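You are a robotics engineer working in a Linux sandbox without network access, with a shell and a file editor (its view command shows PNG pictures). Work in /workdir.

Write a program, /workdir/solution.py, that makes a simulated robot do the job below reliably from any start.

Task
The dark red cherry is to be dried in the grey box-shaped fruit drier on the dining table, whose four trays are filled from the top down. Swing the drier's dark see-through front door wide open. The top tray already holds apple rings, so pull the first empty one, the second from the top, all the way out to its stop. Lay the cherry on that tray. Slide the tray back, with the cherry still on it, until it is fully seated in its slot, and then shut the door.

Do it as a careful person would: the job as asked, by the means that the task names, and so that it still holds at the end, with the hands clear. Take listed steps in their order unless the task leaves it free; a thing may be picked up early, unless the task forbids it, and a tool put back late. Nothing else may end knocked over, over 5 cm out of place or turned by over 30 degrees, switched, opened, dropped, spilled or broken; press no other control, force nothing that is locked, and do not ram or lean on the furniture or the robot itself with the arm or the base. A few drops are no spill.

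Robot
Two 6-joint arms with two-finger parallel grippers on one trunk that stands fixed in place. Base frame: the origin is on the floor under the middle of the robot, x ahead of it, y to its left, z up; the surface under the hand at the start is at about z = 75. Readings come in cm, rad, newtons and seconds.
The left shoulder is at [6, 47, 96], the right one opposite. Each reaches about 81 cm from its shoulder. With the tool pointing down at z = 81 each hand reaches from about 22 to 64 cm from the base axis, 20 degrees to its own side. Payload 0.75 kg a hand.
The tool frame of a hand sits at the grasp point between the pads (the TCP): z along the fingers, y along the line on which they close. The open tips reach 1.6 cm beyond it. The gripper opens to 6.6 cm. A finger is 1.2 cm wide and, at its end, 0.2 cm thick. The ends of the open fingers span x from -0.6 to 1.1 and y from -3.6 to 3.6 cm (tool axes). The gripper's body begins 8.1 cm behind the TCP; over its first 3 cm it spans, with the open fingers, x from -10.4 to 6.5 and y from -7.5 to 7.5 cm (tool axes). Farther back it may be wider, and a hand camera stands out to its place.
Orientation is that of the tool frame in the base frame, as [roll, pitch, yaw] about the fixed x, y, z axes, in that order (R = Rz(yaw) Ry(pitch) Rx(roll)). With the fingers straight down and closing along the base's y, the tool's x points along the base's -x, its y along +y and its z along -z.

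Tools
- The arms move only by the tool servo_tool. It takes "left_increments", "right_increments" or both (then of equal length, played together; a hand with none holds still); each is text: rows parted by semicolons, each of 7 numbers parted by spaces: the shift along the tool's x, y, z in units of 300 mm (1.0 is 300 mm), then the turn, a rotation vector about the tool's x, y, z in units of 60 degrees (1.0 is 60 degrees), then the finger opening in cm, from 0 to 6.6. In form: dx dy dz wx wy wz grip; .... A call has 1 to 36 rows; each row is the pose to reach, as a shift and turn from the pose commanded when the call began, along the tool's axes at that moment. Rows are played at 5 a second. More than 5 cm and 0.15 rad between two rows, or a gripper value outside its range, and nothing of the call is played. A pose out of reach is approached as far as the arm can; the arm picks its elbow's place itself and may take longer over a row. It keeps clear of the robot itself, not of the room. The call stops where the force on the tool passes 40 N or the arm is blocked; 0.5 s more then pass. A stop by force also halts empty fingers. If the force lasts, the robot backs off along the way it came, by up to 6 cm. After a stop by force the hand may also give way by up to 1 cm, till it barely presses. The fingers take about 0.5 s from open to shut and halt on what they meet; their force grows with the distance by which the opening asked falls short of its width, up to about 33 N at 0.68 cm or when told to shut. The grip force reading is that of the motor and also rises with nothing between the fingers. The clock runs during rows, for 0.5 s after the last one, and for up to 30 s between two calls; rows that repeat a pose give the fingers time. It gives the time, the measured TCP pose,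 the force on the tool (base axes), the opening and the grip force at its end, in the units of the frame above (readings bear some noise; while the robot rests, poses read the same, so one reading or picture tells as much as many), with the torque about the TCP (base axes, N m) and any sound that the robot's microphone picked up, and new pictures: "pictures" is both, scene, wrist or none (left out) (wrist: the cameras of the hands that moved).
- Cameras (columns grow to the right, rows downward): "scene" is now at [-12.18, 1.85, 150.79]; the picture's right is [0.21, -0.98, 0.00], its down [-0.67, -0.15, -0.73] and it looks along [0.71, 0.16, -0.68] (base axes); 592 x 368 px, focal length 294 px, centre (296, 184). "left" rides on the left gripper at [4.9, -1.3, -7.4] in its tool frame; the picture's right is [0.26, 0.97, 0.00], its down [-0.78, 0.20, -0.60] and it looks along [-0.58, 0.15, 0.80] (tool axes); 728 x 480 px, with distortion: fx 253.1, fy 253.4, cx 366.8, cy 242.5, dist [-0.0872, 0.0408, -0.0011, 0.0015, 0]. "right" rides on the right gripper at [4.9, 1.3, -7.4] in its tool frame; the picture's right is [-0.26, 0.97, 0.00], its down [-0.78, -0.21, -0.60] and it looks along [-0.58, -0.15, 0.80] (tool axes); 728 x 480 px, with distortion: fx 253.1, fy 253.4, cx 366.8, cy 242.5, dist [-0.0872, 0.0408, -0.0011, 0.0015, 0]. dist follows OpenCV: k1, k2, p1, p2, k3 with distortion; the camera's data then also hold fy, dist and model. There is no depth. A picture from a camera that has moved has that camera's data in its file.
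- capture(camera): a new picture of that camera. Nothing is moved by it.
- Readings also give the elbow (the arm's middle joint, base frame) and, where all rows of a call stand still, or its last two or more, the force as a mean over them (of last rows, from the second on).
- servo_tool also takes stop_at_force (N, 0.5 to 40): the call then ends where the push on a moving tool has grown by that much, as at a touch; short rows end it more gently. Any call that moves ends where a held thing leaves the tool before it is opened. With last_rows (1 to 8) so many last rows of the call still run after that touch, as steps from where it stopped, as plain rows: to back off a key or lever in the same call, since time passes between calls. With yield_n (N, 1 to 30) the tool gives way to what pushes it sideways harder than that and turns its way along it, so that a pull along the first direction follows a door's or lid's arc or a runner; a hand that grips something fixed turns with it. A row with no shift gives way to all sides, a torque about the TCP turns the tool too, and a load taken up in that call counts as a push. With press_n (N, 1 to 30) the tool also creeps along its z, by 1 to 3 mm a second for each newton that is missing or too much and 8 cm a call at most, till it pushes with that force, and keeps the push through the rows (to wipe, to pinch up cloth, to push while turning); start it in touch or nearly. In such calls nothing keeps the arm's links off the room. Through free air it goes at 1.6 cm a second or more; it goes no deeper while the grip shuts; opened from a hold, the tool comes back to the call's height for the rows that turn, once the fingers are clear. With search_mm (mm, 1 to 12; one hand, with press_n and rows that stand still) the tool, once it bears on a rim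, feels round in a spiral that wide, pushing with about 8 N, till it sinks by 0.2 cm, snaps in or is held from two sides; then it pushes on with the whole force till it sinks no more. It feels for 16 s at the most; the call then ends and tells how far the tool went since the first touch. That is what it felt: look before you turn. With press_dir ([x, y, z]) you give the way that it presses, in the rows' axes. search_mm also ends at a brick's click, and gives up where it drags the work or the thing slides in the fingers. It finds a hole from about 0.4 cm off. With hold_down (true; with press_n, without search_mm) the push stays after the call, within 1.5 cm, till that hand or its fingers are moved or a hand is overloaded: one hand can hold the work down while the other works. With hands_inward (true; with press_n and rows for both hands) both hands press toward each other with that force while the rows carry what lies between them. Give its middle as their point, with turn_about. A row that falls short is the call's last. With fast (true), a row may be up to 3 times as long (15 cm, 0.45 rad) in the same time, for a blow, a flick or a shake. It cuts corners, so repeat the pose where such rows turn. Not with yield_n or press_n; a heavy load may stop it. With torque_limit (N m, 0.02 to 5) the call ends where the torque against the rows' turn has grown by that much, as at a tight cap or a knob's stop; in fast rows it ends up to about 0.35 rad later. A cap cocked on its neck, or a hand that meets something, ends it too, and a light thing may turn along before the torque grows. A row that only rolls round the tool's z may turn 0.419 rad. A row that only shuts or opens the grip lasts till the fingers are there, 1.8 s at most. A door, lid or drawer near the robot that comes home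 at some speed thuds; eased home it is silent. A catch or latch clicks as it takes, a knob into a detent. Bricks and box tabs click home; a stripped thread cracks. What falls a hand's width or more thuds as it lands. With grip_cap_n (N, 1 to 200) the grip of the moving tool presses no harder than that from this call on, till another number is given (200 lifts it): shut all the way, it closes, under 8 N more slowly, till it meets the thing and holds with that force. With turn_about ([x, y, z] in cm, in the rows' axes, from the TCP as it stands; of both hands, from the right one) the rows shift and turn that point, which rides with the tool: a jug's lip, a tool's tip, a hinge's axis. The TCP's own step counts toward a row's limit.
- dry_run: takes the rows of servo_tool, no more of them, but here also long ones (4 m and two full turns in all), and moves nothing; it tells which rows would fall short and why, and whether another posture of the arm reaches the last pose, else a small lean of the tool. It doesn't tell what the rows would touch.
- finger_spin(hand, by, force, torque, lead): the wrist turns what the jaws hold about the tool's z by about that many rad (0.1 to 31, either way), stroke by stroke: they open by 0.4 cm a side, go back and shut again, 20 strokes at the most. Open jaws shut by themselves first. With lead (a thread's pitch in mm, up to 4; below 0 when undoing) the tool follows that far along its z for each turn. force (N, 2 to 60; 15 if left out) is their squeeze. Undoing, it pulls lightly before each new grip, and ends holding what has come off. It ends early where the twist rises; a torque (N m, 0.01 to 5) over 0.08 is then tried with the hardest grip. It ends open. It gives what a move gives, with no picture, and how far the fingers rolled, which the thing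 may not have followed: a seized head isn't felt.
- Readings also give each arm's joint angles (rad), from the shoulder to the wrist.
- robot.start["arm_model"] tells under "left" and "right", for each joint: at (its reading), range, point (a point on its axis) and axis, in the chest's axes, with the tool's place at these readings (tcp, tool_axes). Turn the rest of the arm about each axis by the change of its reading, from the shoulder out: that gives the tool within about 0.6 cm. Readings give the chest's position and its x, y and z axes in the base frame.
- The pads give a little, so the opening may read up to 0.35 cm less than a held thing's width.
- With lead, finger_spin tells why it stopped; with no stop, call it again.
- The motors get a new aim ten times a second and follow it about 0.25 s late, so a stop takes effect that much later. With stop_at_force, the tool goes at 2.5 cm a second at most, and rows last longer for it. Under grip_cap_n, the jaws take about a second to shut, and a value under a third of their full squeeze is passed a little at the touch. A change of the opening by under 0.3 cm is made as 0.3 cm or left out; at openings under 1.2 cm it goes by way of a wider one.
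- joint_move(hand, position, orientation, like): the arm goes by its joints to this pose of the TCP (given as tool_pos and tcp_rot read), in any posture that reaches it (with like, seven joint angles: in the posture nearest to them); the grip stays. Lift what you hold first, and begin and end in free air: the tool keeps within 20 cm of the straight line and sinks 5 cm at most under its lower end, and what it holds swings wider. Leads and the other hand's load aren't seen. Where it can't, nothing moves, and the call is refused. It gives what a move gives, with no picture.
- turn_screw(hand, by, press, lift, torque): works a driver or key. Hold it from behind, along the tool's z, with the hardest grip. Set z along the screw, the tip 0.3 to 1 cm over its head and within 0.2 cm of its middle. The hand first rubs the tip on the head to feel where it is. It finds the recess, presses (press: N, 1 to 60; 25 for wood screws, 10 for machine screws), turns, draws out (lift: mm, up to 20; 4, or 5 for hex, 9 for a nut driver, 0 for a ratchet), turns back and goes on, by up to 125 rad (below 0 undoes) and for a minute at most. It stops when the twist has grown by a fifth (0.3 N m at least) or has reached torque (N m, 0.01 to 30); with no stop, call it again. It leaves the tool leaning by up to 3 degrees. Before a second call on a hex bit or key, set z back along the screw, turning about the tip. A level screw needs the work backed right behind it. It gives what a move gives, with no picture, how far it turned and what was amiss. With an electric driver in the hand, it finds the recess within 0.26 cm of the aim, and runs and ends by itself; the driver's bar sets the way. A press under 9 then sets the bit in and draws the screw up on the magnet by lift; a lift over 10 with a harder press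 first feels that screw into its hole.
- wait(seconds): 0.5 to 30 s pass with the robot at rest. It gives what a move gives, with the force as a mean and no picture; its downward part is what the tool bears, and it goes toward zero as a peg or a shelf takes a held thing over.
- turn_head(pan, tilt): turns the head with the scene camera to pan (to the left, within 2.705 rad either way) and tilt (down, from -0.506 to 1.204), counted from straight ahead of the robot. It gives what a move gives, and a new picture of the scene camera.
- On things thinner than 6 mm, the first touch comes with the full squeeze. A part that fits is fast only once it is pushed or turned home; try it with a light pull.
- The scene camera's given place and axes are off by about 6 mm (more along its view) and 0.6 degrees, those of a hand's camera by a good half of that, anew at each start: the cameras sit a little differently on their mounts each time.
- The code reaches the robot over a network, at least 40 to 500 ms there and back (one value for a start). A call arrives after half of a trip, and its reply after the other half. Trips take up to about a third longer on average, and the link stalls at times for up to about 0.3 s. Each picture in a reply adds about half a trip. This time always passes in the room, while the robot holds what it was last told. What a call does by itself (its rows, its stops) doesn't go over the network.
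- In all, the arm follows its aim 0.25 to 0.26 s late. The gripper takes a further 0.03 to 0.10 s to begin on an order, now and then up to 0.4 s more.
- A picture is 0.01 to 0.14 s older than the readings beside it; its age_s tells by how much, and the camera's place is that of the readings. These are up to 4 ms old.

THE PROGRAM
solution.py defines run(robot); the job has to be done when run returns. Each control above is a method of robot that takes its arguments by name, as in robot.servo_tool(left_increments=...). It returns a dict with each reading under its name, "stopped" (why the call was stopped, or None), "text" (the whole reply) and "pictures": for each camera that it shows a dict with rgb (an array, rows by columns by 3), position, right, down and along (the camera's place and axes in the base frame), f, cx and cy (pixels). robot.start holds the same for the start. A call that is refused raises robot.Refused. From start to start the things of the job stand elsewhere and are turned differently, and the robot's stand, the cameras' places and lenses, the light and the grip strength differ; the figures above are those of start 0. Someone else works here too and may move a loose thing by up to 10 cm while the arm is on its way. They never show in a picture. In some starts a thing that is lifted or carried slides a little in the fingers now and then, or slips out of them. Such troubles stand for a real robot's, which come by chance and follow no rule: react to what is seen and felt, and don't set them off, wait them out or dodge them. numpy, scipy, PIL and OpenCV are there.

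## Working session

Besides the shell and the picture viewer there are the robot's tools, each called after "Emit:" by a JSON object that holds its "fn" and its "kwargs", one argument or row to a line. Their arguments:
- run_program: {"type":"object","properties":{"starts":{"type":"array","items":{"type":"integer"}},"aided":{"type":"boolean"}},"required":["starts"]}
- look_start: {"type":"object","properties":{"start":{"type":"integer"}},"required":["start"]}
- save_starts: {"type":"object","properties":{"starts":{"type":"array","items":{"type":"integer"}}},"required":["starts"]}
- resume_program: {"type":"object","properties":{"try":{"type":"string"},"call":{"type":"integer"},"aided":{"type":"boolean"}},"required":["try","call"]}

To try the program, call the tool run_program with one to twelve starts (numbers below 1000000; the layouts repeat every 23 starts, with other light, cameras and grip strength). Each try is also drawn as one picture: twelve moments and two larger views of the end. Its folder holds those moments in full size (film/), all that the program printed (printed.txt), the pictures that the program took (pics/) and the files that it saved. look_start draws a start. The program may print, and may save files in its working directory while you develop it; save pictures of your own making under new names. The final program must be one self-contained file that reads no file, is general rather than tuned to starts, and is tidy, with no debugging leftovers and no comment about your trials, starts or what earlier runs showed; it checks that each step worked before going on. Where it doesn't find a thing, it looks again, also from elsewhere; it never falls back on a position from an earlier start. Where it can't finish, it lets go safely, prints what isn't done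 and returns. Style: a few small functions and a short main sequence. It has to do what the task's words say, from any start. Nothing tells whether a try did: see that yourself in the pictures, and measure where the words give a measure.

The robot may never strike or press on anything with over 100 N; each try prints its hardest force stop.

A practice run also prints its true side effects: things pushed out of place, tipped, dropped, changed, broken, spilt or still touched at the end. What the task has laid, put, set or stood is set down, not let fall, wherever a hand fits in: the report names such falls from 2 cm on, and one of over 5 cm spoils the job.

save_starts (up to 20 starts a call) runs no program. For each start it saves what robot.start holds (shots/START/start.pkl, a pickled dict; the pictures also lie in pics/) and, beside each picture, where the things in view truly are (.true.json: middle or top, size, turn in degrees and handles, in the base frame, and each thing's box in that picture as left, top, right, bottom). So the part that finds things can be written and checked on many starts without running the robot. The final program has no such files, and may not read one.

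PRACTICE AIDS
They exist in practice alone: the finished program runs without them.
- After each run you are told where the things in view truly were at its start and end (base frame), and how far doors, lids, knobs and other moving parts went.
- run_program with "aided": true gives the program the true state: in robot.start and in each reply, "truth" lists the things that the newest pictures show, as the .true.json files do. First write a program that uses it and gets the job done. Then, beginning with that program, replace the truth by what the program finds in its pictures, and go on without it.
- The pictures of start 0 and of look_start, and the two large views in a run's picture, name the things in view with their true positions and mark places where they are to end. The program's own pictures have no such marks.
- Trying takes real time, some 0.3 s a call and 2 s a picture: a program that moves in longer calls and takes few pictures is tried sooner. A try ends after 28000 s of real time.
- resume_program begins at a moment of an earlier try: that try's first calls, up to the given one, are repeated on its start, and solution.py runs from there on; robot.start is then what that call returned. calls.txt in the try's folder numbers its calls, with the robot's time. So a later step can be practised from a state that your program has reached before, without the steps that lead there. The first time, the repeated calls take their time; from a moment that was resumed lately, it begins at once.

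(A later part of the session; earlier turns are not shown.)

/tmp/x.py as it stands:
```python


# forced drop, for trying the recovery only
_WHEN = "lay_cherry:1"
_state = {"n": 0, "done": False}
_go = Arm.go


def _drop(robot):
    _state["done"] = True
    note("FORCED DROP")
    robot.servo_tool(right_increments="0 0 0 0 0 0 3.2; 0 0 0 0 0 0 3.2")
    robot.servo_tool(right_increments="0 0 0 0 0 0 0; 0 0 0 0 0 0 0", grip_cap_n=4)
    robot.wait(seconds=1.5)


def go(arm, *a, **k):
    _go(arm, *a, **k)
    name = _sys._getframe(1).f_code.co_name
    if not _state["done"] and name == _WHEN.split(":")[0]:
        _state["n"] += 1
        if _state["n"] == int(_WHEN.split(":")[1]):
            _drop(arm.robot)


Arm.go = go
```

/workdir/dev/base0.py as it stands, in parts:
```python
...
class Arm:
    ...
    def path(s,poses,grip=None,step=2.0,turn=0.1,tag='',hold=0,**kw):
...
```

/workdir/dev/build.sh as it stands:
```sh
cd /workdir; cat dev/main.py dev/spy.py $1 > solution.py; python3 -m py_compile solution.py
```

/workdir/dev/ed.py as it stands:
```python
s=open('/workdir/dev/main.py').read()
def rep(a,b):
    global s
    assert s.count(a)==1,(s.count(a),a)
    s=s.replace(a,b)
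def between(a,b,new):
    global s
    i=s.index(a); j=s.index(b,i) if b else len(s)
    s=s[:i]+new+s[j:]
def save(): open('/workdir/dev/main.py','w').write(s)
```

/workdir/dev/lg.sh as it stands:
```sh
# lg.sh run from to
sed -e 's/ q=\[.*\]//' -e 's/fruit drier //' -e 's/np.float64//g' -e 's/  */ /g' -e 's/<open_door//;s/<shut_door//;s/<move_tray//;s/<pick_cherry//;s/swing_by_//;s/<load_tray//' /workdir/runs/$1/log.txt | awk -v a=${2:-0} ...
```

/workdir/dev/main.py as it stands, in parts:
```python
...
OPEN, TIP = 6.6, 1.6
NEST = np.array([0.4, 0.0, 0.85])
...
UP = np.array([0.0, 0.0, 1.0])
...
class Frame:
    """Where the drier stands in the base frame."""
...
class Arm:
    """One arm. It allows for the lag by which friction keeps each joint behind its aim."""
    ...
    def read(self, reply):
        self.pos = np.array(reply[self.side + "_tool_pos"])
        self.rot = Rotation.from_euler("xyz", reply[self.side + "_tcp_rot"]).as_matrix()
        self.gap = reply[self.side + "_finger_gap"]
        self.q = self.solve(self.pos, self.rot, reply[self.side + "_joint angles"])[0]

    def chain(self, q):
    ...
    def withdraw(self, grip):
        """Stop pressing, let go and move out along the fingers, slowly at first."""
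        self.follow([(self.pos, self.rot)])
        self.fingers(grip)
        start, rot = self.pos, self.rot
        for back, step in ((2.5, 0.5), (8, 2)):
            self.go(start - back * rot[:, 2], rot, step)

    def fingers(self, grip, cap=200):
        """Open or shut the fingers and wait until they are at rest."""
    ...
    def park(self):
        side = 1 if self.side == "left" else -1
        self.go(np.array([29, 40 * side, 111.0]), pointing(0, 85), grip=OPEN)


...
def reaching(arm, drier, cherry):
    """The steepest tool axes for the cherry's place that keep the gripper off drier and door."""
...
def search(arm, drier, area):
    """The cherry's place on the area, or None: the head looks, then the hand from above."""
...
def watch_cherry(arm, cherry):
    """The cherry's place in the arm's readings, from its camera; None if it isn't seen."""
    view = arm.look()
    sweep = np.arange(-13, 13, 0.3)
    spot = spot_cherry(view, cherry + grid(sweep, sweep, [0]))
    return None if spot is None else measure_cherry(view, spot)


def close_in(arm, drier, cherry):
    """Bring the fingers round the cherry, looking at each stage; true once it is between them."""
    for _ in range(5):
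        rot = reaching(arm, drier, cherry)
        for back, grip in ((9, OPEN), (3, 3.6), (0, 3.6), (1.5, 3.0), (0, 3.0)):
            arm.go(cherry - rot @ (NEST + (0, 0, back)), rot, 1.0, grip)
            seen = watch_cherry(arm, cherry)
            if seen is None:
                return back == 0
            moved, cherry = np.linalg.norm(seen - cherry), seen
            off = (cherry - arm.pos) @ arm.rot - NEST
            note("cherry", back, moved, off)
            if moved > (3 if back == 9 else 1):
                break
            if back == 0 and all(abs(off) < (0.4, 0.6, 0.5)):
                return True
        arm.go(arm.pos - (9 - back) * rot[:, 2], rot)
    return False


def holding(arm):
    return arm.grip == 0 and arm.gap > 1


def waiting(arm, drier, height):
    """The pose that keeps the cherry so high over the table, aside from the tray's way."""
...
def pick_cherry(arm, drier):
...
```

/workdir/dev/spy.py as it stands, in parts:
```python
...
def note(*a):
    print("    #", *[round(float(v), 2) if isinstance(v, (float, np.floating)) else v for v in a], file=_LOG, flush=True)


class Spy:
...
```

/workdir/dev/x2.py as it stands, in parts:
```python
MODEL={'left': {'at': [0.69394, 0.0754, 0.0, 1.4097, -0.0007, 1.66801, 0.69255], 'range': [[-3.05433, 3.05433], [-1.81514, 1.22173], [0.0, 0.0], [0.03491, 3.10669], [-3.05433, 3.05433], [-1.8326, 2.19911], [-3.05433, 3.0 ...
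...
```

```bash
cd /workdir; sh dev/lg.sh 020_start114 66 125 | grep -v "^$" | grep -v "slide_tray" | cut -c1-200; ls runs/020_start112/pics/*right.png runs/020_start114/pics/*right.png | tr '\n' ' '
```

```text
[66] _drop<lay_cherry t=179.6 R n=2 p=[ 29.18 -20.26 97.11] F=[ 0.3 -1.4 -1.1] gap=0.0 gf=23.1 | T cherry [51.8, -2.6, 76.0]
[67] _drop<lay_cherry t=182.1
[68] lay_cherry t=186.8 R n=19 p=[45.73 -3.33 96.75] F=[-17.6 -19.9 -5.8] gap=0.0 gf=23.1 | # err [ 0.07 -0.13 -0.17]
[69] fingers<lay_cherry t=189.6 R n=2 p=[45.65 -3.42 96.74] F=[ -7.2 -10.1 -4.7] gap=3.51 gf=0.1
[70] withdraw<lay_cherry t=190.9 R n=2 p=[45.74 -3.35 96.78] F=[-13.1 -13.6 -1.8] gap=3.51 gf=0.0 | # err [0.09 0.07 0.04]
[71] fingers<withdraw<lay_cherry t=192.9 R n=2 p=[45.79 -3.37 96.8 ] F=[5.5 5.8 3.6] gap=4.49 gf=0.2
[72] withdraw<lay_cherry t=195.6 R n=9 p=[45.11 -3.69 99.53] F=[ 3.8 3.5 -7.4] gap=4.49 gf=0.0 | # err [0.14 0.1 0.41]
[73] withdraw<lay_cherry t=197.3 R n=4 p=[ 43.02 -4.74 104.12] F=[ -1.3 -2.7 -10.3] gap=4.49 gf=0.1 | # err [-0.14 -0.04 -0.12]
[74] park<lay_cherry t=203.0 R n=24 p=[ 28.82 -39.81 110.97] F=[11.6 6.5 6.7] gap=6.59 gf=0.1 | # err [-0.18 0.19 -0.03]
[75] glance<search<lay_cherry t=204.4 | # spot [ 50.68 -12.01 92.3 ] -0.04
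[76] glance<search<lay_cherry t=206.3 | # spot [ 44.14 -10.38 92.3 ] -0.03
[77] glance<search<lay_cherry t=208.3 | # spot [ 50.94 -12.5 92.3 ] -0.03
[78] search<lay_cherry t=212.6 R n=16 p=[ 24.58 -20.56 103.96] F=[ -5.9 -10.9 -6.2] gap=6.59 gf=0.1 | # err [ 0.24 -0.04 -0.04]
[79] look<search<lay_cherry t=None | # spot [43.52 9.11 92.3 ] 0.04
[80] search<lay_cherry t=216.6 R n=12 p=[ 23.93 -6.54 100.07] F=[ -5.6 -15.3 -4.8] gap=6.59 gf=0.1 | # err [-0.14 -0.02 0.07]
[81] look<search<lay_cherry t=None | # spot [ 49.22 -14.04 92.3 ] 0.01
[82] search<lay_cherry t=220.7 R n=13 p=[ 36.34 -18.23 104.14] F=[-1.4 -0.1 -8.8] gap=6.59 gf=0.0 | # err [0.04 0.06 0.14]
[83] look<search<lay_cherry t=None | # spot [42.09 -7.67 92.3 ] 0.03
[84] park<search<lay_cherry t=225.3 R n=15 p=[ 28.88 -40. 110.81] F=[11.6 5.4 7.1] gap=6.59 gf=0.2 | # err [-0.12 0. -0.19]
[85] tray_out t=226.9 | # tray_out [(1.3500000000000039), (18.300000000000022)] 166.84 215.53
[101] tray_out t=276.2 | # tray_out [(1.4000000000000037), (1.3000000000000038)] 164.88 200.1
[102] glance<search t=277.8 | # spot [21.04 -5.33 76. ] 0.02
[103] glance<search t=279.8 | # spot [21.37 3.43 76. ] 0.04
[104] glance<search t=281.9 | # spot [49.24 -2.53 76. ] 0.06
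[105] search t=286.4 R n=16 p=[ 24.53 -20.57 104.15] F=[ -6.3 -11.2 -6.7] gap=6.59 gf=0.1 | # err [ 0.19 -0.05 0.15]
[106] look<search t=None | # spot [ 40.26 -42.21 76. ] 0.01
[107] search t=290.5 R n=12 p=[24.03 -6.42 99.8 ] F=[ -5.4 -16.4 -4.4] gap=6.59 gf=0.1 | # err [-0.04 0.1 -0.2 ]
[108] look<search t=None | # spot [36.76 22.48 76. ] 0.01
[109] search t=295.0 R n=14 p=[ 36.17 -18.36 104.11] F=[-1.6 0.5 -9.6] gap=6.59 gf=0.0 | # err [-0.13 -0.07 0.11]
[110] look<search t=None | # spot [31.26 22.37 76. ] 0.05
[111] park<search t=299.7 R n=15 p=[ 28.79 -39.93 110.75] F=[9.9 4.4 6.4] gap=6.59 gf=0.0 | # err [-0.21 0.07 -0.25]
[112] withdraw<let_go t=301.0 L n=2 p=[ 29.34 39.97 111.46] F=[-2.5 0.3 0.3] gap=6.57 gf=0.1 | # err [ 0.15 -0.03 0.07]
[113] fingers<withdraw<let_go t=302.3 L n=2 p=[ 29.34 39.96 111.46] F=[-2. 0.1 -0.5] gap=6.57 gf=0.0
[114] withdraw<let_go t=304.8 L n=8 p=[ 29.05 39.9 113.78] F=[ -7.7 4.6 -10.3] gap=6.57 gf=0.0 | # err [-0.05 -0.06 -0.17]
[115] withdraw<let_go t=307.0 L n=6 p=[ 28.58 40.1 119.59] F=[ -8.5 3.5 -13.9] gap=6.57 gf=0.0 | # err [0.01 0.14 0.17]
[116] park<let_go t=309.5 L n=8 p=[ 29.11 39.89 110.75] F=[11.5 -2.8 7.8] gap=6.57 gf=0.0 | # err [ 0.11 -0.11 -0.25]
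[117] withdraw<let_go t=310.9 R n=2 p=[ 28.64 -40. 110.65] F=[5. 1.4 2.7] gap=6.59 gf=0.1 | # err [-0.15 -0.07 -0.1 ]
[118] fingers<withdraw<let_go t=312.2 R n=2 p=[ 28.63 -40.01 110.65] F=[5.6 2.5 1.6] gap=6.59 gf=0.0
[119] withdraw<let_go t=314.9 R n=9 p=[ 28.4 -40.1 113.24] F=[ -9.8 -2.6 -12.3] gap=6.59 gf=0.1 | # err [-0.04 -0.07 0.1 ]
[120] withdraw<let_go t=316.8 R n=5 p=[ 27.99 -40.09 118.63] F=[ -8.6 -4.5 -14.4] gap=6.59 gf=0.1 | # err [-0.02 -0.02 0. ]
[121] park<let_go t=319.1 R n=7 p=[ 29.14 -40.15 110.84] F=[11. 4.7 10.4] gap=6.59 gf=0.1 | # err [ 0.14 -0.15 -0.16] | # cpu 4.69
runs/020_start112/pics/000_right.png runs/020_start112/pics/009_right.png runs/020_start112/pics/011_right.png runs/020_start112/pics/044_right.png runs/020_start112/pics/047_right.png runs/020_start112/pics/049_right.png runs/020_start112/pics/100_right.png runs/020_start112/pics/102_right.png runs/020_start112/pics/105_right.png runs/020_start112/pics/130_right.png runs/020_start112/pics/132_right.png runs/020_start112/pics/135_right.png runs/020_start112/pics/145_right.png runs/020_start112/pics/147_right.png runs/020_start112/pics/149_right.png runs/020_start112/pics/159_right.png runs/020_start112/pics/161_right.png runs/020_start112/pics/163_right.png runs/020_start112/pics/173_right.png runs/020_start112/pics/175_right.png runs/020_start112/pics/177_right.png runs/020_start112/pics/187_right.png runs/020_start112/pics/189_right.png runs/020_start112/pics/191_right.png runs/020_start114/pics/000_right.png runs/020_start114/pics/009_right.png runs/020_start114/pics/011_right.png runs/020_start114/pics/045_right.png runs/020_start114/pics/048_right.png runs/020_start114/pics/050_right.png runs/020_start114/pics/103_right.png runs/020_start114/pics/105_right.png runs/020_start114/pics/108_right.png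 runs/020_start114/pics/134_right.png runs/020_start114/pics/136_right.png runs/020_start114/pics/138_right.png 
```

```bash
cd /workdir; cat > /tmp/s.py <<'E'
import re,glob,numpy as np
R=[]
for run in sorted(glob.glob('runs/01[3-9]*')+glob.glob('runs/02*')):
    log=open(run+'/log.txt').read()
    B=re.split(r'\n(?=\[)',log); prev=None
    for i,b in enumerate(B):
        m=re.search(r'# cherry (\d) ',b)
        if not m: continue
        st=int(m.group(1)); new=run>='runs/020'
        last=(st==0) if new else st==2; mid=(st==3) if new else st==1
        a=B[i-1]; g=lambda p,s=a: np.array(re.search(p,s).group(1).split(),float)
        if 'STOP' in a: continue
        if mid: prev=g(r'F=\[(.*?)\]')[2],g(r'# err \[(.*?)\]')[2]
        if last and prev:
            R.append((g(r'F=\[(.*?)\]')[2]-prev[0],prev[0],g(r'# err \[(.*?)\]')[2],prev[1],g(r'p=\[(.*?)\]')[2],g(r'# measure \[(.*?)\]',b)[2],run[5:])); prev=None
for r in sorted(R): print('dF %5.1f F1 %4.1f errz %5.2f (prev %5.2f) z %.2f cherry %.2f %s'%r)
E
python3 /tmp/s.py
```

```text
dF  -1.9 F1  7.8 errz -0.22 (prev -0.03) z 76.82 cherry 76.17 016_start22
dF  -1.7 F1  5.8 errz -0.01 (prev -0.05) z 77.27 cherry 76.37 017_start104
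dF  -1.0 F1  6.5 errz  0.06 (prev -0.02) z 77.39 cherry 76.47 015_start8
dF  -0.8 F1  5.9 errz -0.11 (prev  0.11) z 77.26 cherry 76.53 018_start101
dF  -0.8 F1  6.5 errz  0.15 (prev -0.19) z 77.48 cherry 76.53 017_start101
dF  -0.8 F1  7.0 errz -0.10 (prev  0.02) z 77.15 cherry 76.48 017_start105
dF  -0.7 F1  4.9 errz  0.22 (prev -0.17) z 77.36 cherry 76.27 016_start15
dF  -0.6 F1  5.1 errz  0.10 (prev -0.27) z 77.21 cherry 76.28 019_start111
dF  -0.5 F1  4.3 errz -0.01 (prev  0.21) z 76.88 cherry 75.96 017_start107
dF  -0.3 F1  5.9 errz -0.03 (prev -0.13) z 77.01 cherry 76.19 015_start6
dF  -0.3 F1  5.8 errz -0.01 (prev -0.05) z 77.12 cherry 76.18 017_start109
dF  -0.3 F1  6.1 errz  0.18 (prev -0.14) z 77.49 cherry 76.52 014_start13
dF  -0.2 F1  4.8 errz -0.01 (prev  0.04) z 77.26 cherry 76.42 020_start116
dF  -0.1 F1  5.7 errz  0.09 (prev -0.20) z 76.93 cherry 76.11 016_start19
dF  -0.1 F1  4.3 errz -0.00 (prev -0.10) z 77.18 cherry 76.25 016_start11
dF   0.3 F1  5.7 errz -0.01 (prev -0.14) z 77.13 cherry 76.05 020_start116
dF   0.4 F1  4.2 errz  0.08 (prev  0.00) z 76.88 cherry 76.00 017_start106
dF   0.4 F1  4.6 errz  0.09 (prev -0.57) z 77.37 cherry 76.36 016_start2
dF   0.4 F1  4.8 errz  0.03 (prev -0.06) z 76.91 cherry 76.03 020_start114
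dF   0.7 F1  4.2 errz -0.18 (prev -0.16) z 76.79 cherry 76.18 017_start108
dF   0.7 F1  4.3 errz -0.05 (prev  0.09) z 76.86 cherry 76.01 016_start14
dF   0.8 F1  3.5 errz  0.03 (prev -0.09) z 77.12 cherry 76.31 014_start16
dF   1.0 F1  3.6 errz  0.01 (prev -0.55) z 77.04 cherry 76.14 015_start16
dF   1.0 F1  3.8 errz  0.01 (prev -0.10) z 77.33 cherry 76.42 014_start12
dF   1.1 F1  4.0 errz -0.03 (prev -0.26) z 77.24 cherry 76.23 013_start18
dF   1.5 F1  4.2 errz -0.12 (prev  0.05) z 77.19 cherry 76.49 019_start111
dF   1.7 F1  3.0 errz  0.18 (prev -0.04) z 76.80 cherry 75.72 020_start112
dF   1.8 F1  3.0 errz -0.01 (prev  0.00) z 76.98 cherry 76.13 018_start4
dF   1.8 F1  3.2 errz  0.01 (prev -0.08) z 77.05 cherry 76.10 013_start4
dF   1.8 F1  3.1 errz -0.14 (prev  0.04) z 76.88 cherry 75.91 018_start0
dF   2.1 F1  3.4 errz  0.03 (prev -0.15) z 76.88 cherry 76.11 016_start7
dF   2.2 F1  4.0 errz  0.03 (prev  0.01) z 76.97 cherry 76.17 013_start20
dF   2.3 F1  3.6 errz -0.13 (prev -0.02) z 76.99 cherry 76.27 015_start1
dF   2.3 F1  4.1 errz  0.14 (prev  0.03) z 76.97 cherry 76.09 017_start102
dF   2.5 F1  4.0 errz  0.08 (prev -0.19) z 77.64 cherry 76.42 019_start113
dF   2.7 F1  4.5 errz -0.11 (prev  0.03) z 76.66 cherry 76.16 018_start19
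dF   2.8 F1  3.0 errz  0.05 (prev -0.15) z 77.33 cherry 76.09 018_start110
dF   3.2 F1  7.0 errz  0.18 (prev -0.06) z 76.99 cherry 75.88 020_start115
dF   3.6 F1  4.8 errz  0.13 (prev  0.07) z 76.83 cherry 75.86 018_start106
dF   3.9 F1  5.8 errz  0.09 (prev -0.08) z 76.79 cherry 75.83 014_start9
dF   4.1 F1  3.5 errz  0.22 (prev -0.10) z 76.98 cherry 75.79 019_start112
dF   4.6 F1  4.2 errz  0.34 (prev  0.11) z 76.86 cherry 75.72 016_start21
dF   4.7 F1  5.3 errz  0.14 (prev  0.09) z 76.71 cherry 75.67 014_start3
dF   5.2 F1  4.1 errz  0.42 (prev  0.01) z 76.99 cherry 75.60 015_start10
dF   5.4 F1  6.6 errz  0.33 (prev  0.16) z 76.69 cherry 75.56 016_start17
dF   5.5 F1  5.6 errz  0.10 (prev  0.14) z 76.79 cherry 75.79 017_start100
dF   6.1 F1  5.0 errz  0.35 (prev -0.15) z 76.85 cherry 75.50 019_start112
dF   6.6 F1  5.6 errz  0.34 (prev  0.11) z 76.74 cherry 75.56 017_start103
dF   6.6 F1  4.7 errz  0.51 (prev -0.05) z 76.92 cherry 75.44 014_start5
dF   6.9 F1  5.2 errz  0.18 (prev  0.04) z 76.72 cherry 75.67 013_start3
dF   7.3 F1  5.1 errz  0.33 (prev -0.04) z 77.34 cherry 76.15 019_start113
dF   7.6 F1  4.1 errz  0.67 (prev  0.13) z 76.90 cherry 75.45 019_start112
dF  10.2 F1  3.9 errz  0.66 (prev  0.08) z 76.94 cherry 75.48 015_start5
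dF  12.0 F1  4.7 errz  0.66 (prev  0.20) z 76.83 cherry 75.35 019_start112
dF  12.3 F1  5.9 errz  0.40 (prev  0.00) z 76.77 cherry 75.62 020_start112
dF  12.7 F1  6.1 errz  0.39 (prev  0.13) z 76.76 cherry 75.53 020_start112
dF  14.2 F1  5.8 errz  0.33 (prev -0.02) z 76.76 cherry 75.49 020_start112
dF  16.0 F1  4.8 errz  0.46 (prev  0.01) z 76.74 cherry 75.56 020_start112
dF  16.4 F1  5.2 errz  0.53 (prev -0.02) z 76.79 cherry 75.57 020_start112
```

```bash
cd /workdir/dev; cat x2.py; grep -n "# drier" ../runs/020_start112/log.txt; sed -n 96,106p ../runs/020_start112/calls.txt | cut -c1-150; grep -c . ../runs/020_start112/calls.txt; grep -n "turn_head" ../runs/020_start112/calls.txt | cut -c1-100
```

```text
MODEL={'left': {'at': [0.69394, 0.0754, 0.0, 1.4097, -0.0007, 1.66801, 0.69255], 'range': [[-3.05433, 3.05433], [-1.81514, 1.22173], [0.0, 0.0], [0.03491, 3.10669], [-3.05433, 3.05433], [-1.8326, 2.19911], [-3.05433, 3.05433]], 'point': [[6.0, 47.0, -4.8], [6.0, 47.0, 0.0], [6.0, 47.0, 0.0], [12.3, 41.76, 29.47], [27.62, 29.01, 31.18], [35.28, 22.64, 32.03], [35.19, 22.72, 21.56]], 'axis': [[0.0, 0.0, -1.0], [0.6396, 0.7687, 0.0], [0.0, 0.0, 0.0], [0.6396, 0.7687, 0.0], [-0.7659, 0.6372, -0.0856], [0.6395, 0.7688, 0.0008], [0.0084, -0.008, 0.9999]], 'slides': [False, False, False, False, False, False, False], 'tcp': [35.12, 22.8, 12.06], 'tool_axes': [[-1.0, 0.0005, 0.0076], [0.0005, 1.0, 0.008], [-0.0076, 0.008, -0.9999]]}, 'right': {'at': [1.05959, 0.33406, 0.0, 1.04929, 0.00052, 1.77116, 1.05924], 'range': [[-3.05433, 3.05433], [-1.81514, 1.22173], [0.0, 0.0], [0.03491, 3.10669], [-3.05433, 3.05433], [-1.8326, 2.19911], [-3.05433, 3.05433]], 'point': [[6.0, -47.0, -4.81], [6.0, -47.0, 0.0], [6.0, -47.0, 0.0], [13.57, -33.51, 26.39], [23.18, -16.37, 30.11], [27.99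, -7.81, 31.98], [27.91, -7.92, 21.5]], 'axis': [[0.0, 0.0, 1.0], [-0.8722, 0.4892, 0.0], [0.0, 0.0, 0.0], [-0.8722, 0.4892, 0.0], [0.4807, 0.8569, 0.1863], [-0.8722, 0.4891, 0.0006], [-0.0068, -0.011, -0.9999]], 'slides': [False, False, False, False, False, False, False], 'tcp': [27.86, -8.03, 12.0], 'tool_axes': [[-1.0, 0.0003, 0.006], [0.0002, 0.9999, -0.011], [-0.0061, -0.011, -0.9999]]}}
def run(robot):
    note(list(robot.start))
    robot.start.setdefault("arm_model",MODEL)
    robot = Spy(robot)
    arm = Arm(robot, "right"); arm.grip=0
    lo,hi=arm.lags(arm.q); arm.aim=arm.q+np.array([lo[0],hi[1],0,lo[3],hi[4],0,0])
    d=Frame([53.44,9.42,0.01],-0.2); rot=d.axes@pointing(10,30)
    rows=arm.plan([(d.base(on_door(a,*HANDLE)),rot) for a in arc(49.5,-2)],1)
    for part in np.array_split(rows,len(rows)//2):
        arm.play(part[:,0]); note(arm.pos-arm.chain(part[-1,0]-part[-1,1])[0], part[-1,1]*100, (arm.aim-arm.q)*100)
8:    # drier [-0.    0.   -0.03 52.51  7.64 -0.  ] 0.79
96 248.3 s servo_tool
97 250.9 s servo_tool
98 252.7 s servo_tool
99 256.5 s servo_tool
100 264.4 s servo_tool
101 265.7 s turn_head
102 267.1 s turn_head
103 272.0 s servo_tool
104 276.1 s servo_tool
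105 276.4 s capture
106 279.2 s servo_tool
176
3:3 10.7 s turn_head
4:4 12.7 s turn_head
23:23 59.7 s turn_head
29:29 82.6 s turn_head
30:30 84.1 s turn_head
43:43 111.7 s turn_head
63:63 163.7 s turn_head
75:75 194.9 s turn_head
76:76 196.6 s turn_head
77:77 198.5 s turn_head
85:85 218.0 s turn_head
101:101 265.7 s turn_head
102:102 267.1 s turn_head
115:115 300.5 s turn_head
128:128 333.3 s turn_head
141:141 366.2 s turn_head
154:154 399.2 s turn_head
```

```bash
cd /workdir/dev; cat > /tmp/e.py <<'E'
import sys; sys.path.insert(0,'/workdir/dev')
from ed import *
rep('''        self.gap = reply[self.side + "_finger_gap"]
''','''        self.gap = reply[self.side + "_finger_gap"]
        self.upthrust = reply[self.side + "_ft_force"][2]
''')
between('def close_in(','def holding(','''def close_in(arm, drier, cherry):
    """Bring the fingers round the cherry, looking at each stage; true once it is between them."""
    for _ in range(5):
        rot = reaching(arm, drier, cherry)
        for back, grip in ((9, OPEN), (3, 3.6), (0, 3.4)):
            in_air = arm.upthrust
            arm.go(cherry - rot @ (NEST + (0, 0, back)), rot, 1.0, grip)
            on_table = back == 0 and arm.upthrust > in_air + 3.5
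            seen = watch_cherry(arm, cherry)
            if seen is None:
                return False
            moved, cherry = np.linalg.norm(seen - cherry), seen
            off = (cherry - arm.pos) @ arm.rot - NEST
            note("cherry", back, moved, off, on_table)
            if moved > (3 if back == 9 else 1):
                break
            if all(abs(off) < (0.5, 0.6, 0.9 if on_table else 0.5)):
                if on_table:                # fingertips that bear on it would not shut
                    arm.go(arm.pos + 0.15 * UP)
                return True
        arm.go(arm.pos - (9 - back) * rot[:, 2], rot)
    return False


''')
save()
E
python3 /tmp/e.py; grep -c "measure.*" ../runs/01[5-9]*/log.txt | head -0; python3 - <<'E'
import re,glob
n=0
for f in sorted(glob.glob('/workdir/runs/01[3-9]*/log.txt')+glob.glob('/workdir/runs/02*/log.txt')):
    B=re.split(r'\n(?=\[)',open(f).read())
    for b in B:
        if 'look<watch_cherry' in b:
            n+=1
            if '# cherry' not in b: print(f[14:28],re.sub(r'\s+',' ',b)[:200])
print(n)
E
{ echo; echo; sed -n 3p x2.py; cat <<'E'


def run(robot):
    robot.start.setdefault("arm_model", MODEL)
    robot = Spy(robot)
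    right = Arm(robot, "right")
    drier = Frame([52.51, 7.64, 0], -1.7)
    for _ in range(2):
        pick_cherry(right, drier)
        place = right.pos
        robot.wait(seconds=3)
        right.go(place + (0, 0, 17), step=1.5)
        right.go(place + (-1, -3, -1), step=1.5)
        right.go(place + (-1, -3, -3), step=0.5)
        right.fingers(3.5, cap=4)
        right.withdraw(4.5)
        right.park()
E
} > /tmp/x.py; sh build.sh /tmp/x.py
```

```text
016_start19/lo [35] look<watch_cherry<close_in<pick_cherry<load_tray t=None # spot [ 38.5 -15.37 75.94] 0.01
020_start115/l [37] look<watch_cherry<close_in<pick_cherry<load_tray t=None # spot [49.35 -0.95 75.81] 0.14
020_start115/l [113] look<watch_cherry<close_in<pick_cherry<load_tray t=None # spot [54.39 -9.42 76. ] 0.09
208
```

Emit:
{"fn": "resume_program", "kwargs": {
  "try": "020_start112",
  "call": 101,
  "aided": true
}}

```text
start 112: the program ran to its end; ended at 376 s after 48 calls; force stops 0; side effects: cherry was dropped, not set down; cherry was let fall 17 cm into its place; picture: runs/021_start112/film.png
truly, at the start (base frame, cm): fruit drier door middle [53.3, 7.8, 91.2], turned to 0.2 degrees (shut 0.0, open 110.0); cherry middle [24.0, 0.0, 76.0], turned -111.0 degrees; raclette cheese slice middle [42.0, -18.0, 77.7], turned -48.0 degrees; raclette cheese slice middle [42.0, -18.0, 77.1], turned -62.0 degrees; raclette cheese slice middle [42.0, -18.0, 76.5], turned -76.0 degrees; raclette cheese slice middle [42.0, -18.0, 75.9], turned -90.0 degrees; cheese plate middle [42.0, -18.0, 75.9], turned -90.0 degrees; fruit drier heat dial middle [52.0, -1.0, 78.2], turned to 0.0 degrees (shut 0.0, open 200.0); bread roll middle [39.0, -35.5, 77.3]
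truly, at the end (base frame, cm): fruit drier door middle [38.6, 27.7, 91.2], turned to 108.0 degrees (shut 0.0, open 110.0); fruit drier upper tray middle [66.0, 8.1, 91.2], slid to 0.0 (shut 0.0, open 18.0); cherry middle [27.9, -13.6, 76.0], turned 152.0 degrees; bread roll middle [39.0, -35.5, 77.3]; fork middle [41.0, -44.5, 75.1], turned -90.0 degrees; fork middle [42.0, 40.5, 75.1], turned -90.0 degrees; bread roll middle [50.0, -35.5, 77.3]; wine glass middle [61.0, 37.0, 83.2], turned -90.0 degrees; raclette cheese slice middle [42.0, -18.0, 77.7], turned -48.0 degrees; dinner plate middle [41.0, -60.0, 75.9], turned -90.0 degrees; raclette cheese slice middle [42.0, -18.0, 77.1], turned -62.0 degrees; raclette cheese slice middle [42.0, -18.0, 76.5], turned -76.0 degrees; raclette cheese slice middle [42.0, -18.0, 75.9], turned -90.0 degrees; cheese plate middle [42.0, -18.0, 75.9], turned -90.0 degrees
truly, parts that move: fruit drier door turns from 0 (shut) to 110 (open) degrees: 0.2 at the start, 0 to 108 on the way, 108 at the end; fruit drier heat dial turns from 0 (shut) to 200 (open) degrees: 0 at the start, 0 to 0 on the way, 0 at the end; pepper mill head turns from 0 (shut) to 360 (open) degrees: -0 at the start, -0 to -0 on the way, -0 at the end; fruit drier upper tray slides from 0 (shut) to 180 (open) mm: 0 at the start, 0 to 0 on the way, 0 at the end; fruit drier bottom tray slides from 0 (shut) to 180 (open) mm: 0 at the start, 0 to 0 on the way, 0 at the end; fruit drier top tray slides from 0 (shut) to 180 (open) mm: 0 at the start, 0 to 0 on the way, 0 at the end; fruit drier lower tray slides from 0 (shut) to 180 (open) mm: 0.2 at the start, 0.2 to 0.2 on the way, 0.2 at the end
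```

```bash
cd /workdir; sh dev/lg.sh 021_start112 1 60 | grep -v "^$" | cut -c1-215; sh dev/lg.sh 020_start115 31 42 | cut -c1-200;  sh dev/lg.sh 020_start115 107 119 | cut -c1-200; ls runs/020_start115/pics/*right.png | tr '\n' ' '
```

```text
[1] glance<search t=267.1 | T door (108.0, [53.1, 23.1, 85.0]) | T upper tray (0.0, [[54.8, 8.2, 92.0]]) | T cherry [27.1, -14.4, 76.0] | # spot [ 26.84 -14.61 76. ] 0.24
[2] pick_cherry t=272.1 R n=19 p=[ 23.4 -17.27 97.77] F=[ -4.6 -11.2 -2.4] gap=6.6 gf=0.1 | # err [0.21 0.17 0.25]
[3] close_in t=276.1 R n=16 p=[ 25.25 -15.79 85.44] F=[-3.8 -2.1 3.7] gap=6.6 gf=0.0 | # err [-0.27 -0.12 -0.28]
[4] look<watch_cherry<close_in t=None | # spot [ 27.64 -13.87 76. ] 0.5 | # measure [ 27.91 -13.76 75.35] [0.34 0.41 0.76] | # cherry 9 1.55 [-1.67 0.04 9.71] False
[5] close_in t=279.2 R n=9 p=[ 27.58 -13.95 79.25] F=[-6.6 -9.8 5.7] gap=3.6 gf=0.0 | # err [-0. 0.06 0.05]
[6] look<watch_cherry<close_in t=None | # spot [ 27.81 -13.56 75.35] 0.52 | # measure [ 27.69 -13.77 75.39] [0.29 0.61 1.13] | # cherry 3 0.22 [0.22 0.08 2.97] False
[7] close_in t=281.3 R n=4 p=[ 27.84 -13.68 76.75] F=[-10.4 -13.1 17.9] gap=3.34 gf=1.6 | # err [-0.02 -0.04 0.45]
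[8] look<watch_cherry<close_in t=None | # spot [ 27.59 -13.57 75.39] 0.52 | # measure [ 27.57 -13.72 75.51] [0.65 0.88 1.97] | # cherry 0 0.18 [0.09 0.13 0.31] True
[9] close_in t=283.4 R n=4 p=[ 28.02 -13.48 76.92] F=[-3.2 -5.5 -3.6] gap=3.3 gf=0.1 | # err [0.18 0.2 0.02]
[10] fingers t=284.6 R n=2 p=[ 28.04 -13.46 76.95] F=[-1.9 -2.5 -3.8] gap=3.0 gf=0.0
[11] fingers t=287.3 R n=2 p=[ 28.1 -13.42 76.99] F=[ 0.2 -0.8 -0.1] gap=1.71 gf=4.9 | T cherry [27.2, -14.6, 76.1]
[12] fingers t=288.6 R n=2 p=[ 28.11 -13.4 77.01] F=[ 0.3 0.2 -0.5] gap=1.71 gf=4.4
[13] pick_cherry t=290.4 R n=5 p=[ 27.92 -13.64 79.3 ] F=[-0.3 -0.7 -9.9] gap=1.71 gf=4.4 | T cherry [26.9, -14.8, 78.4] | # err [-0.19 -0.24 -0.71]
[14] pick_cherry t=293.0 R n=9 p=[28.98 -9.58 80.15] F=[0.5 0.5 5.5] gap=1.71 gf=4.7 | T cherry [28.5, -10.8, 78.8] | # err [0.03 0.12 0.21]
[15] t=296.8 | T cherry [28.5, -10.9, 78.7]
[16] t=300.6 R n=15 p=[28.75 -9.45 97.25] F=[ 1.3 1.9 -9.4] gap=1.71 gf=4.9 | T cherry [27.9, -10.4, 95.8] | # err [-0.23 0.13 0.1 ]
[17] t=304.8 R n=17 p=[ 28.17 -12.58 79.17] F=[-1.6 2.6 4.7] gap=1.71 gf=4.8 | T cherry [27.8, -13.9, 77.9] | # err [0.19 0. 0.02]
[18] t=307.1 R n=7 p=[ 27.99 -12.45 77.37] F=[ 0.9 -1.9 7.8] gap=1.69 gf=3.7 | T cherry [27.7, -13.8, 76.1] | # err [0.01 0.13 0.22]
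[19] fingers t=308.5 R n=2 p=[ 27.85 -12.44 77.05] F=[0.2 0. 4.3] gap=3.49 gf=0.1 | T cherry [27.9, -13.6, 76.0]
[20] withdraw t=309.7 R n=2 p=[ 27.8 -12.51 76.97] F=[-2.7 -4.2 2.9] gap=3.49 gf=0.1 | # err [-0.05 -0.07 -0.08]
[21] fingers<withdraw t=311.1 R n=2 p=[ 27.71 -12.47 76.94] F=[-1.3 -2. 3.9] gap=4.49 gf=0.0
[22] withdraw t=313.6 R n=8 p=[ 26.77 -13.5 78.65] F=[ 6.9 10.5 -11.2] gap=4.5 gf=0.1 | # err [-0.02 -0.27 -0.49]
[23] withdraw t=315.2 R n=4 p=[ 24.73 -15.01 84.01] F=[ 7.2 10.7 -8.8] gap=4.5 gf=0.0 | # err [-0.03 -0.09 0.05]
[24] park t=320.6 R n=23 p=[ 29.02 -39.94 111.22] F=[-9.8 -1.6 -9. ] gap=6.6 gf=0.1 | # err [0.02 0.06 0.22]
[25] glance<search t=322.0 | # spot [ 27.62 -13.63 76. ] 0.26
[26] pick_cherry t=327.0 R n=19 p=[ 23.99 -16.52 97.53] F=[ -4.6 -11.9 -3. ] gap=6.6 gf=0.0 | # err [-0.02 -0.04 0.01]
[27] close_in t=331.0 R n=16 p=[ 26.26 -14.94 85.41] F=[0.3 1. 6.3] gap=6.6 gf=0.1 | # err [-0.08 -0.21 -0.31]
[28] look<watch_cherry<close_in t=None | # spot [ 28.47 -12.93 76. ] 0.48 | # measure [ 28.68 -12.94 75.42] [0.19 0.42 0.76] | # cherry 9 1.41 [-1.46 0.22 9.56] False
[29] close_in t=334.3 R n=10 p=[ 28.25 -13.08 79.32] F=[-6.7 -9.4 5.4] gap=3.6 gf=0.0 | # err [-0.1 0.11 0.05]
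[30] look<watch_cherry<close_in t=None | # spot [ 28.58 -12.74 75.42] 0.51 | # measure [ 28.46 -12.92 75.43] [0.28 0.56 1.42] | # cherry 3 0.22 [0.14 0. 3.01] False
[31] close_in t=337.0 R n=6 p=[ 28.66 -12.86 76.78] F=[-11.2 -15.8 18.2] gap=3.33 gf=0.7 | # err [ 0.03 -0.07 0.44]
[32] look<watch_cherry<close_in t=None | # spot [ 28.36 -12.72 75.43] 0.52 | # measure [ 28.34 -12.88 75.5 ] [0.46 0.64 1.62] | # cherry 0 0.14 [0.13 0.16 0.35] True
[33] close_in t=339.1 R n=4 p=[ 28.81 -12.72 76.89] F=[-0.6 1.5 -3.6] gap=3.3 gf=0.0 | # err [ 0.15 0.14 -0.04]
[34] fingers t=340.3 R n=2 p=[ 28.82 -12.71 76.91] F=[-1.9 -2.7 -5.4] gap=3.0 gf=0.0
[35] fingers t=342.3 R n=2 p=[ 28.82 -12.66 76.92] F=[0.2 1.4 0.3] gap=1.8 gf=3.7 | T cherry [27.9, -13.8, 76.1]
[36] fingers t=343.6 R n=2 p=[ 28.84 -12.64 76.94] F=[-0.1 1.7 0.3] gap=1.8 gf=3.0 | T cherry [28.0, -13.8, 76.1]
[37] pick_cherry t=345.6 R n=6 p=[ 28.65 -12.92 79.38] F=[ -1. -0.5 -10.4] gap=1.8 gf=3.3 | T cherry [27.7, -14.0, 78.5] | # err [-0.19 -0.28 -0.56]
[38] pick_cherry t=348.2 R n=9 p=[28.86 -9.49 80.06] F=[1.4 2. 6.2] gap=1.8 gf=2.6 | T cherry [28.5, -10.7, 78.8] | # err [-0.09 0.21 0.12]
[39] t=352.0 | T cherry [28.4, -10.8, 78.7]
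[40] t=355.8 R n=15 p=[28.91 -9.4 97.19] F=[ 1. 0.8 -8.6] gap=1.8 gf=2.9 | T cherry [28.1, -10.3, 95.8] | # err [0.05 0.09 0.13]
[41] t=360.1 R n=17 p=[ 27.97 -12.38 78.95] F=[-0.8 2.2 4.2] gap=1.8 gf=3.5 | T cherry [27.6, -13.6, 77.7] | # err [ 0.11 0.11 -0.11]
[42] t=361.9 R n=5 p=[ 27.96 -12.48 77.31] F=[-0.7 0.4 5.6] gap=1.78 gf=2.8 | T cherry [27.7, -13.8, 76.1] | # err [0.1 0.01 0.25]
[43] fingers t=363.4 R n=2 p=[ 27.79 -12.74 76.96] F=[-0.4 -2. 1.9] gap=3.49 gf=0.0 | T cherry [27.9, -13.6, 76.0]
[44] withdraw t=364.6 R n=2 p=[ 27.78 -12.76 76.94] F=[0.7 1.5 2.6] gap=3.49 gf=0.1 | # err [-0.01 -0.02 -0.02]
[45] fingers<withdraw t=366.0 R n=2 p=[ 27.63 -12.55 76.97] F=[0.7 0.8 2.8] gap=4.49 gf=0.0
[46] withdraw t=368.3 R n=7 p=[ 26.53 -13.42 78.67] F=[ 7.4 10.5 -11.1] gap=4.49 gf=0.1 | # err [-0.19 -0.13 -0.51]
[47] withdraw t=369.9 R n=4 p=[ 24.64 -14.97 83.98] F=[ 6.9 11.3 -9.5] gap=4.49 gf=0.0 | # err [-0.06 -0.06 -0.05]
[48] park t=375.4 R n=23 p=[ 29.12 -40.16 111.36] F=[-9.4 -1. -9. ] gap=6.58 gf=0.1 | # err [ 0.12 -0.16 0.36]

[31] pick_cherry t=87.5 R n=23 p=[40.71 -5.58 94.87] F=[ -9.6 -14.7 -0.8] gap=6.57 gf=0.1 | # err [ 0.13 -0.01 -0.18]
[32] close_in t=91.2 R n=15 p=[46.29 -2.9 84.61] F=[-11.9 -16. 4.2] gap=6.57 gf=0.1 | # err [-0.05 -0.16 -0.12]
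[33] look<watch_cherry<close_in t=None | # spot [50.05 -1.12 76. ] 0.42 | # measure [49.93 -1.33 75.92] [0.16 0.17 0.2 ] | # cherry 9 0.81 [ 0.48 -0.14 8.66]
[34] close_in t=94.0 R n=8 p=[48.59 -2.01 79.41] F=[-13.1 -16.1 4.7] gap=3.57 gf=0.0 | # err [ 0.08 0.01 -0.04]
[35] look<watch_cherry<close_in t=None | # spot [49.83 -1.13 75.92] 0.36 | # measure [49.75 -1.15 75.81] [0.23 0.27 0.31] | # cherry 3 0.27 [0.18 0.27 2.97]
[36] close_in t=96.0 R n=5 p=[49.53 -1.18 76.78] F=[-16.2 -17.9 6.4] gap=3.57 gf=0.4 | # err [-0.15 0.01 0.03]
[37] look<watch_cherry<close_in t=None | # spot [49.35 -0.95 75.81] 0.14
[38] fingers t=97.7 R n=2 p=[49.57 -1.13 76.76] F=[-12.3 -14.3 5.6] gap=2.96 gf=0.2
[39] fingers t=100.0 R n=2 p=[49.73 -1.13 76.78] F=[-7.8 -8.1 4.6] gap=2.05 gf=4.2 | T cherry [50.3, -0.7, 76.0]
[40] fingers t=101.1 R n=2 p=[49.73 -1.13 76.77] F=[-6.7 -8.1 4. ] gap=2.05 gf=4.1
[41] pick_cherry t=103.6 R n=9 p=[49.72 -1.15 79.88] F=[13.5 16.6 -8.5] gap=2.05 gf=4.3 | T cherry [50.3, -0.7, 79.2] | # err [-0.01 -0.02 0.11]
[42] pick_cherry t=108.8 R n=22 p=[ 35.25 -14.7 79.82] F=[ 8.8 10.8 -8.4] gap=2.05 gf=4.1 | T cherry [35.5, -14.2, 78.9] | # err [ 0.11 0.13 -0.12]

[107] look<watch_cherry<close_in t=None | # spot [55.02 -9.53 76.26] 0.34 | # measure [55.25 -9.58 75.92] [0.23 0.61 2.28] | # cherry 3 0.4 [0.04 0.15 3.35]
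[108] close_in t=274.4 R n=5 p=[55. -9.58 76.99] F=[-14.8 -12. 10.2] gap=3.61 gf=0.0 | # err [0.04 0.09 0.18]
[109] look<watch_cherry<close_in t=None | # spot [54.85 -9.68 75.92] 0.15 | # measure [54.94 -9.6 75.88] [ 1.4 4.21 10.25] | # cherry 0 0.32 [ 0.42 -0. -0.1 ]
[110] close_in t=276.6 R n=5 p=[53.64 -9.97 77.88] F=[ 12.6 11.7 -11.2] gap=3.0 gf=0.0 | # err [-0.02 0.03 0.03]
[111] look<watch_cherry<close_in t=None | # spot [55.44 -9.4 75.88] 0.2 | # measure [54.79 -9.62 76. ] [0.79 1.3 4.78] | # cherry 1.5 0.19 [0.05 0. 1.34]
[112] close_in t=278.7 R n=5 p=[54.41 -9.5 76.99] F=[-14.3 -12.2 12.6] gap=3.0 gf=0.0 | # err [-0.09 0.21 0.1 ]
[113] look<watch_cherry<close_in t=None | # spot [54.39 -9.42 76. ] 0.09
[114] fingers t=280.2 R n=2 p=[54.45 -9.48 76.99] F=[-13.9 -10.2 11. ] gap=3.0 gf=0.3
[115] fingers t=282.1 R n=2 p=[54.65 -9.61 76.95] F=[-8.3 -9. 9.1] gap=1.94 gf=4.5 | T cherry [55.1, -9.4, 76.0]
[116] fingers t=283.2 R n=2 p=[54.66 -9.6 76.95] F=[-7.5 -7.9 7.9] gap=1.94 gf=4.9 | T cherry [55.2, -9.4, 76.0]
[117] pick_cherry t=285.3 R n=7 p=[54.62 -9.63 79.86] F=[ 12.6 12.6 -10.4] gap=1.94 gf=4.5 | T cherry [55.2, -9.5, 79.0] | # err [-0.04 -0.03 -0.09]
[118] pick_cherry t=291.1 R n=25 p=[ 35.2 -14.96 79.78] F=[ 9.2 11. -9.1] gap=1.94 gf=4.4 | T cherry [35.4, -14.5, 78.8] | # err [ 0.06 -0.13 -0.16]
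[119] tray_out t=292.3 | # tray_out [(1.3500000000000039), (1.3500000000000039)] 166.41 222.15
runs/020_start115/pics/000_right.png runs/020_start115/pics/009_right.png runs/020_start115/pics/011_right.png runs/020_start115/pics/045_right.png runs/020_start115/pics/048_right.png runs/020_start115/pics/050_right.png runs/020_start115/pics/101_right.png runs/020_start115/pics/103_right.png runs/020_start115/pics/106_right.png runs/020_start115/pics/131_right.png runs/020_start115/pics/133_right.png runs/020_start115/pics/136_right.png runs/020_start115/pics/138_right.png runs/020_start115/pics/140_right.png 
```

```bash
cd /workdir; grep -h "] pick_cherry" runs/0{19,20}_start112/log.txt | sed 's/ q=.*//' | sed -n '3p;14,16p' | cut -c1-140; p=runs/020_start115/pics; q=runs/021_start112/pics; ls $q | grep right.png | tr '\n' ' '; python3 - <<'E'
import numpy as np,glob
from PIL import Image, ImageDraw
p='runs/020_start115/pics/'; q=sorted(glob.glob('runs/021_start112/pics/*right.png'))
fs=[p+'045_right.png',p+'048_right.png',p+'050_right.png',p+'136_right.png']+[f for f in q if '000' not in f][:3]+[p+'131_right.png']
M=Image.new('RGB',(1600,800))
for j,f in enumerate(fs):
    a=np.array(Image.open(f).convert('RGB'))[90:330,250:490]/255.
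    im=Image.fromarray((a**0.6*255).astype('uint8')).resize((400,400),Image.LANCZOS)
    ImageDraw.Draw(im).text((4,4),f[5:],fill='cyan'); M.paste(im,(400*(j%4),400*(j//4)))
M.save('dev/m0.png')
E
cat dev/fing.py | head -30
```

```text
[42] pick_cherry<load_tray t=111.1 R n=14 p=[29.14 -9.79 79.76] F=[ 4.3 14.  -9.5] gap=1.93 gf=3.4
[31] pick_cherry<load_tray t=90.0 R n=24 p=[21.14 -3.78 97.35] F=[ -5.4 -14.4  -2.3] gap=6.58 gf=0.0
[41] pick_cherry<load_tray t=106.8 R n=8 p=[24.64  0.77 79.85] F=[ 4.9 12.2 -7.7] gap=1.93 gf=3.4
[42] pick_cherry<load_tray t=110.4 R n=14 p=[28.95 -9.84 79.65] F=[ 4.8 13.1 -8.2] gap=1.93 gf=2.9
136_right.png 138_right.png 141_right.png 163_right.png 165_right.png 167_right.png import pickle,numpy as np,cv2
out=[]
for h in('right','left'):
    acc=np.zeros((480,728)); crops=[]
    for i in range(23):
        a=pickle.load(open(f'shots/{i}/start.pkl','rb'))['pictures'][h]['rgb']
        g=cv2.GaussianBlur(a.astype(np.float32),(0,0),1); m=(g.max(2)<62); acc+=m
    out.append(np.dstack([acc/23*255]*3).astype('uint8'))
    for x in range(0,728,50): cv2.line(out[-1],(x,0),(x,479),(0,160,0) if x%100 else (0,0,255),1)
    for y in range(0,480,50): cv2.line(out[-1],(0,y),(727,y),(0,160,0) if y%100 else (0,0,255),1)
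z=[cv2.resize(o[140:260,260:490],(728,380),interpolation=cv2.INTER_NEAREST) for o in out]
cv2.imwrite('dev/a.png',np.vstack([np.hstack(out),np.hstack(z)]))
```

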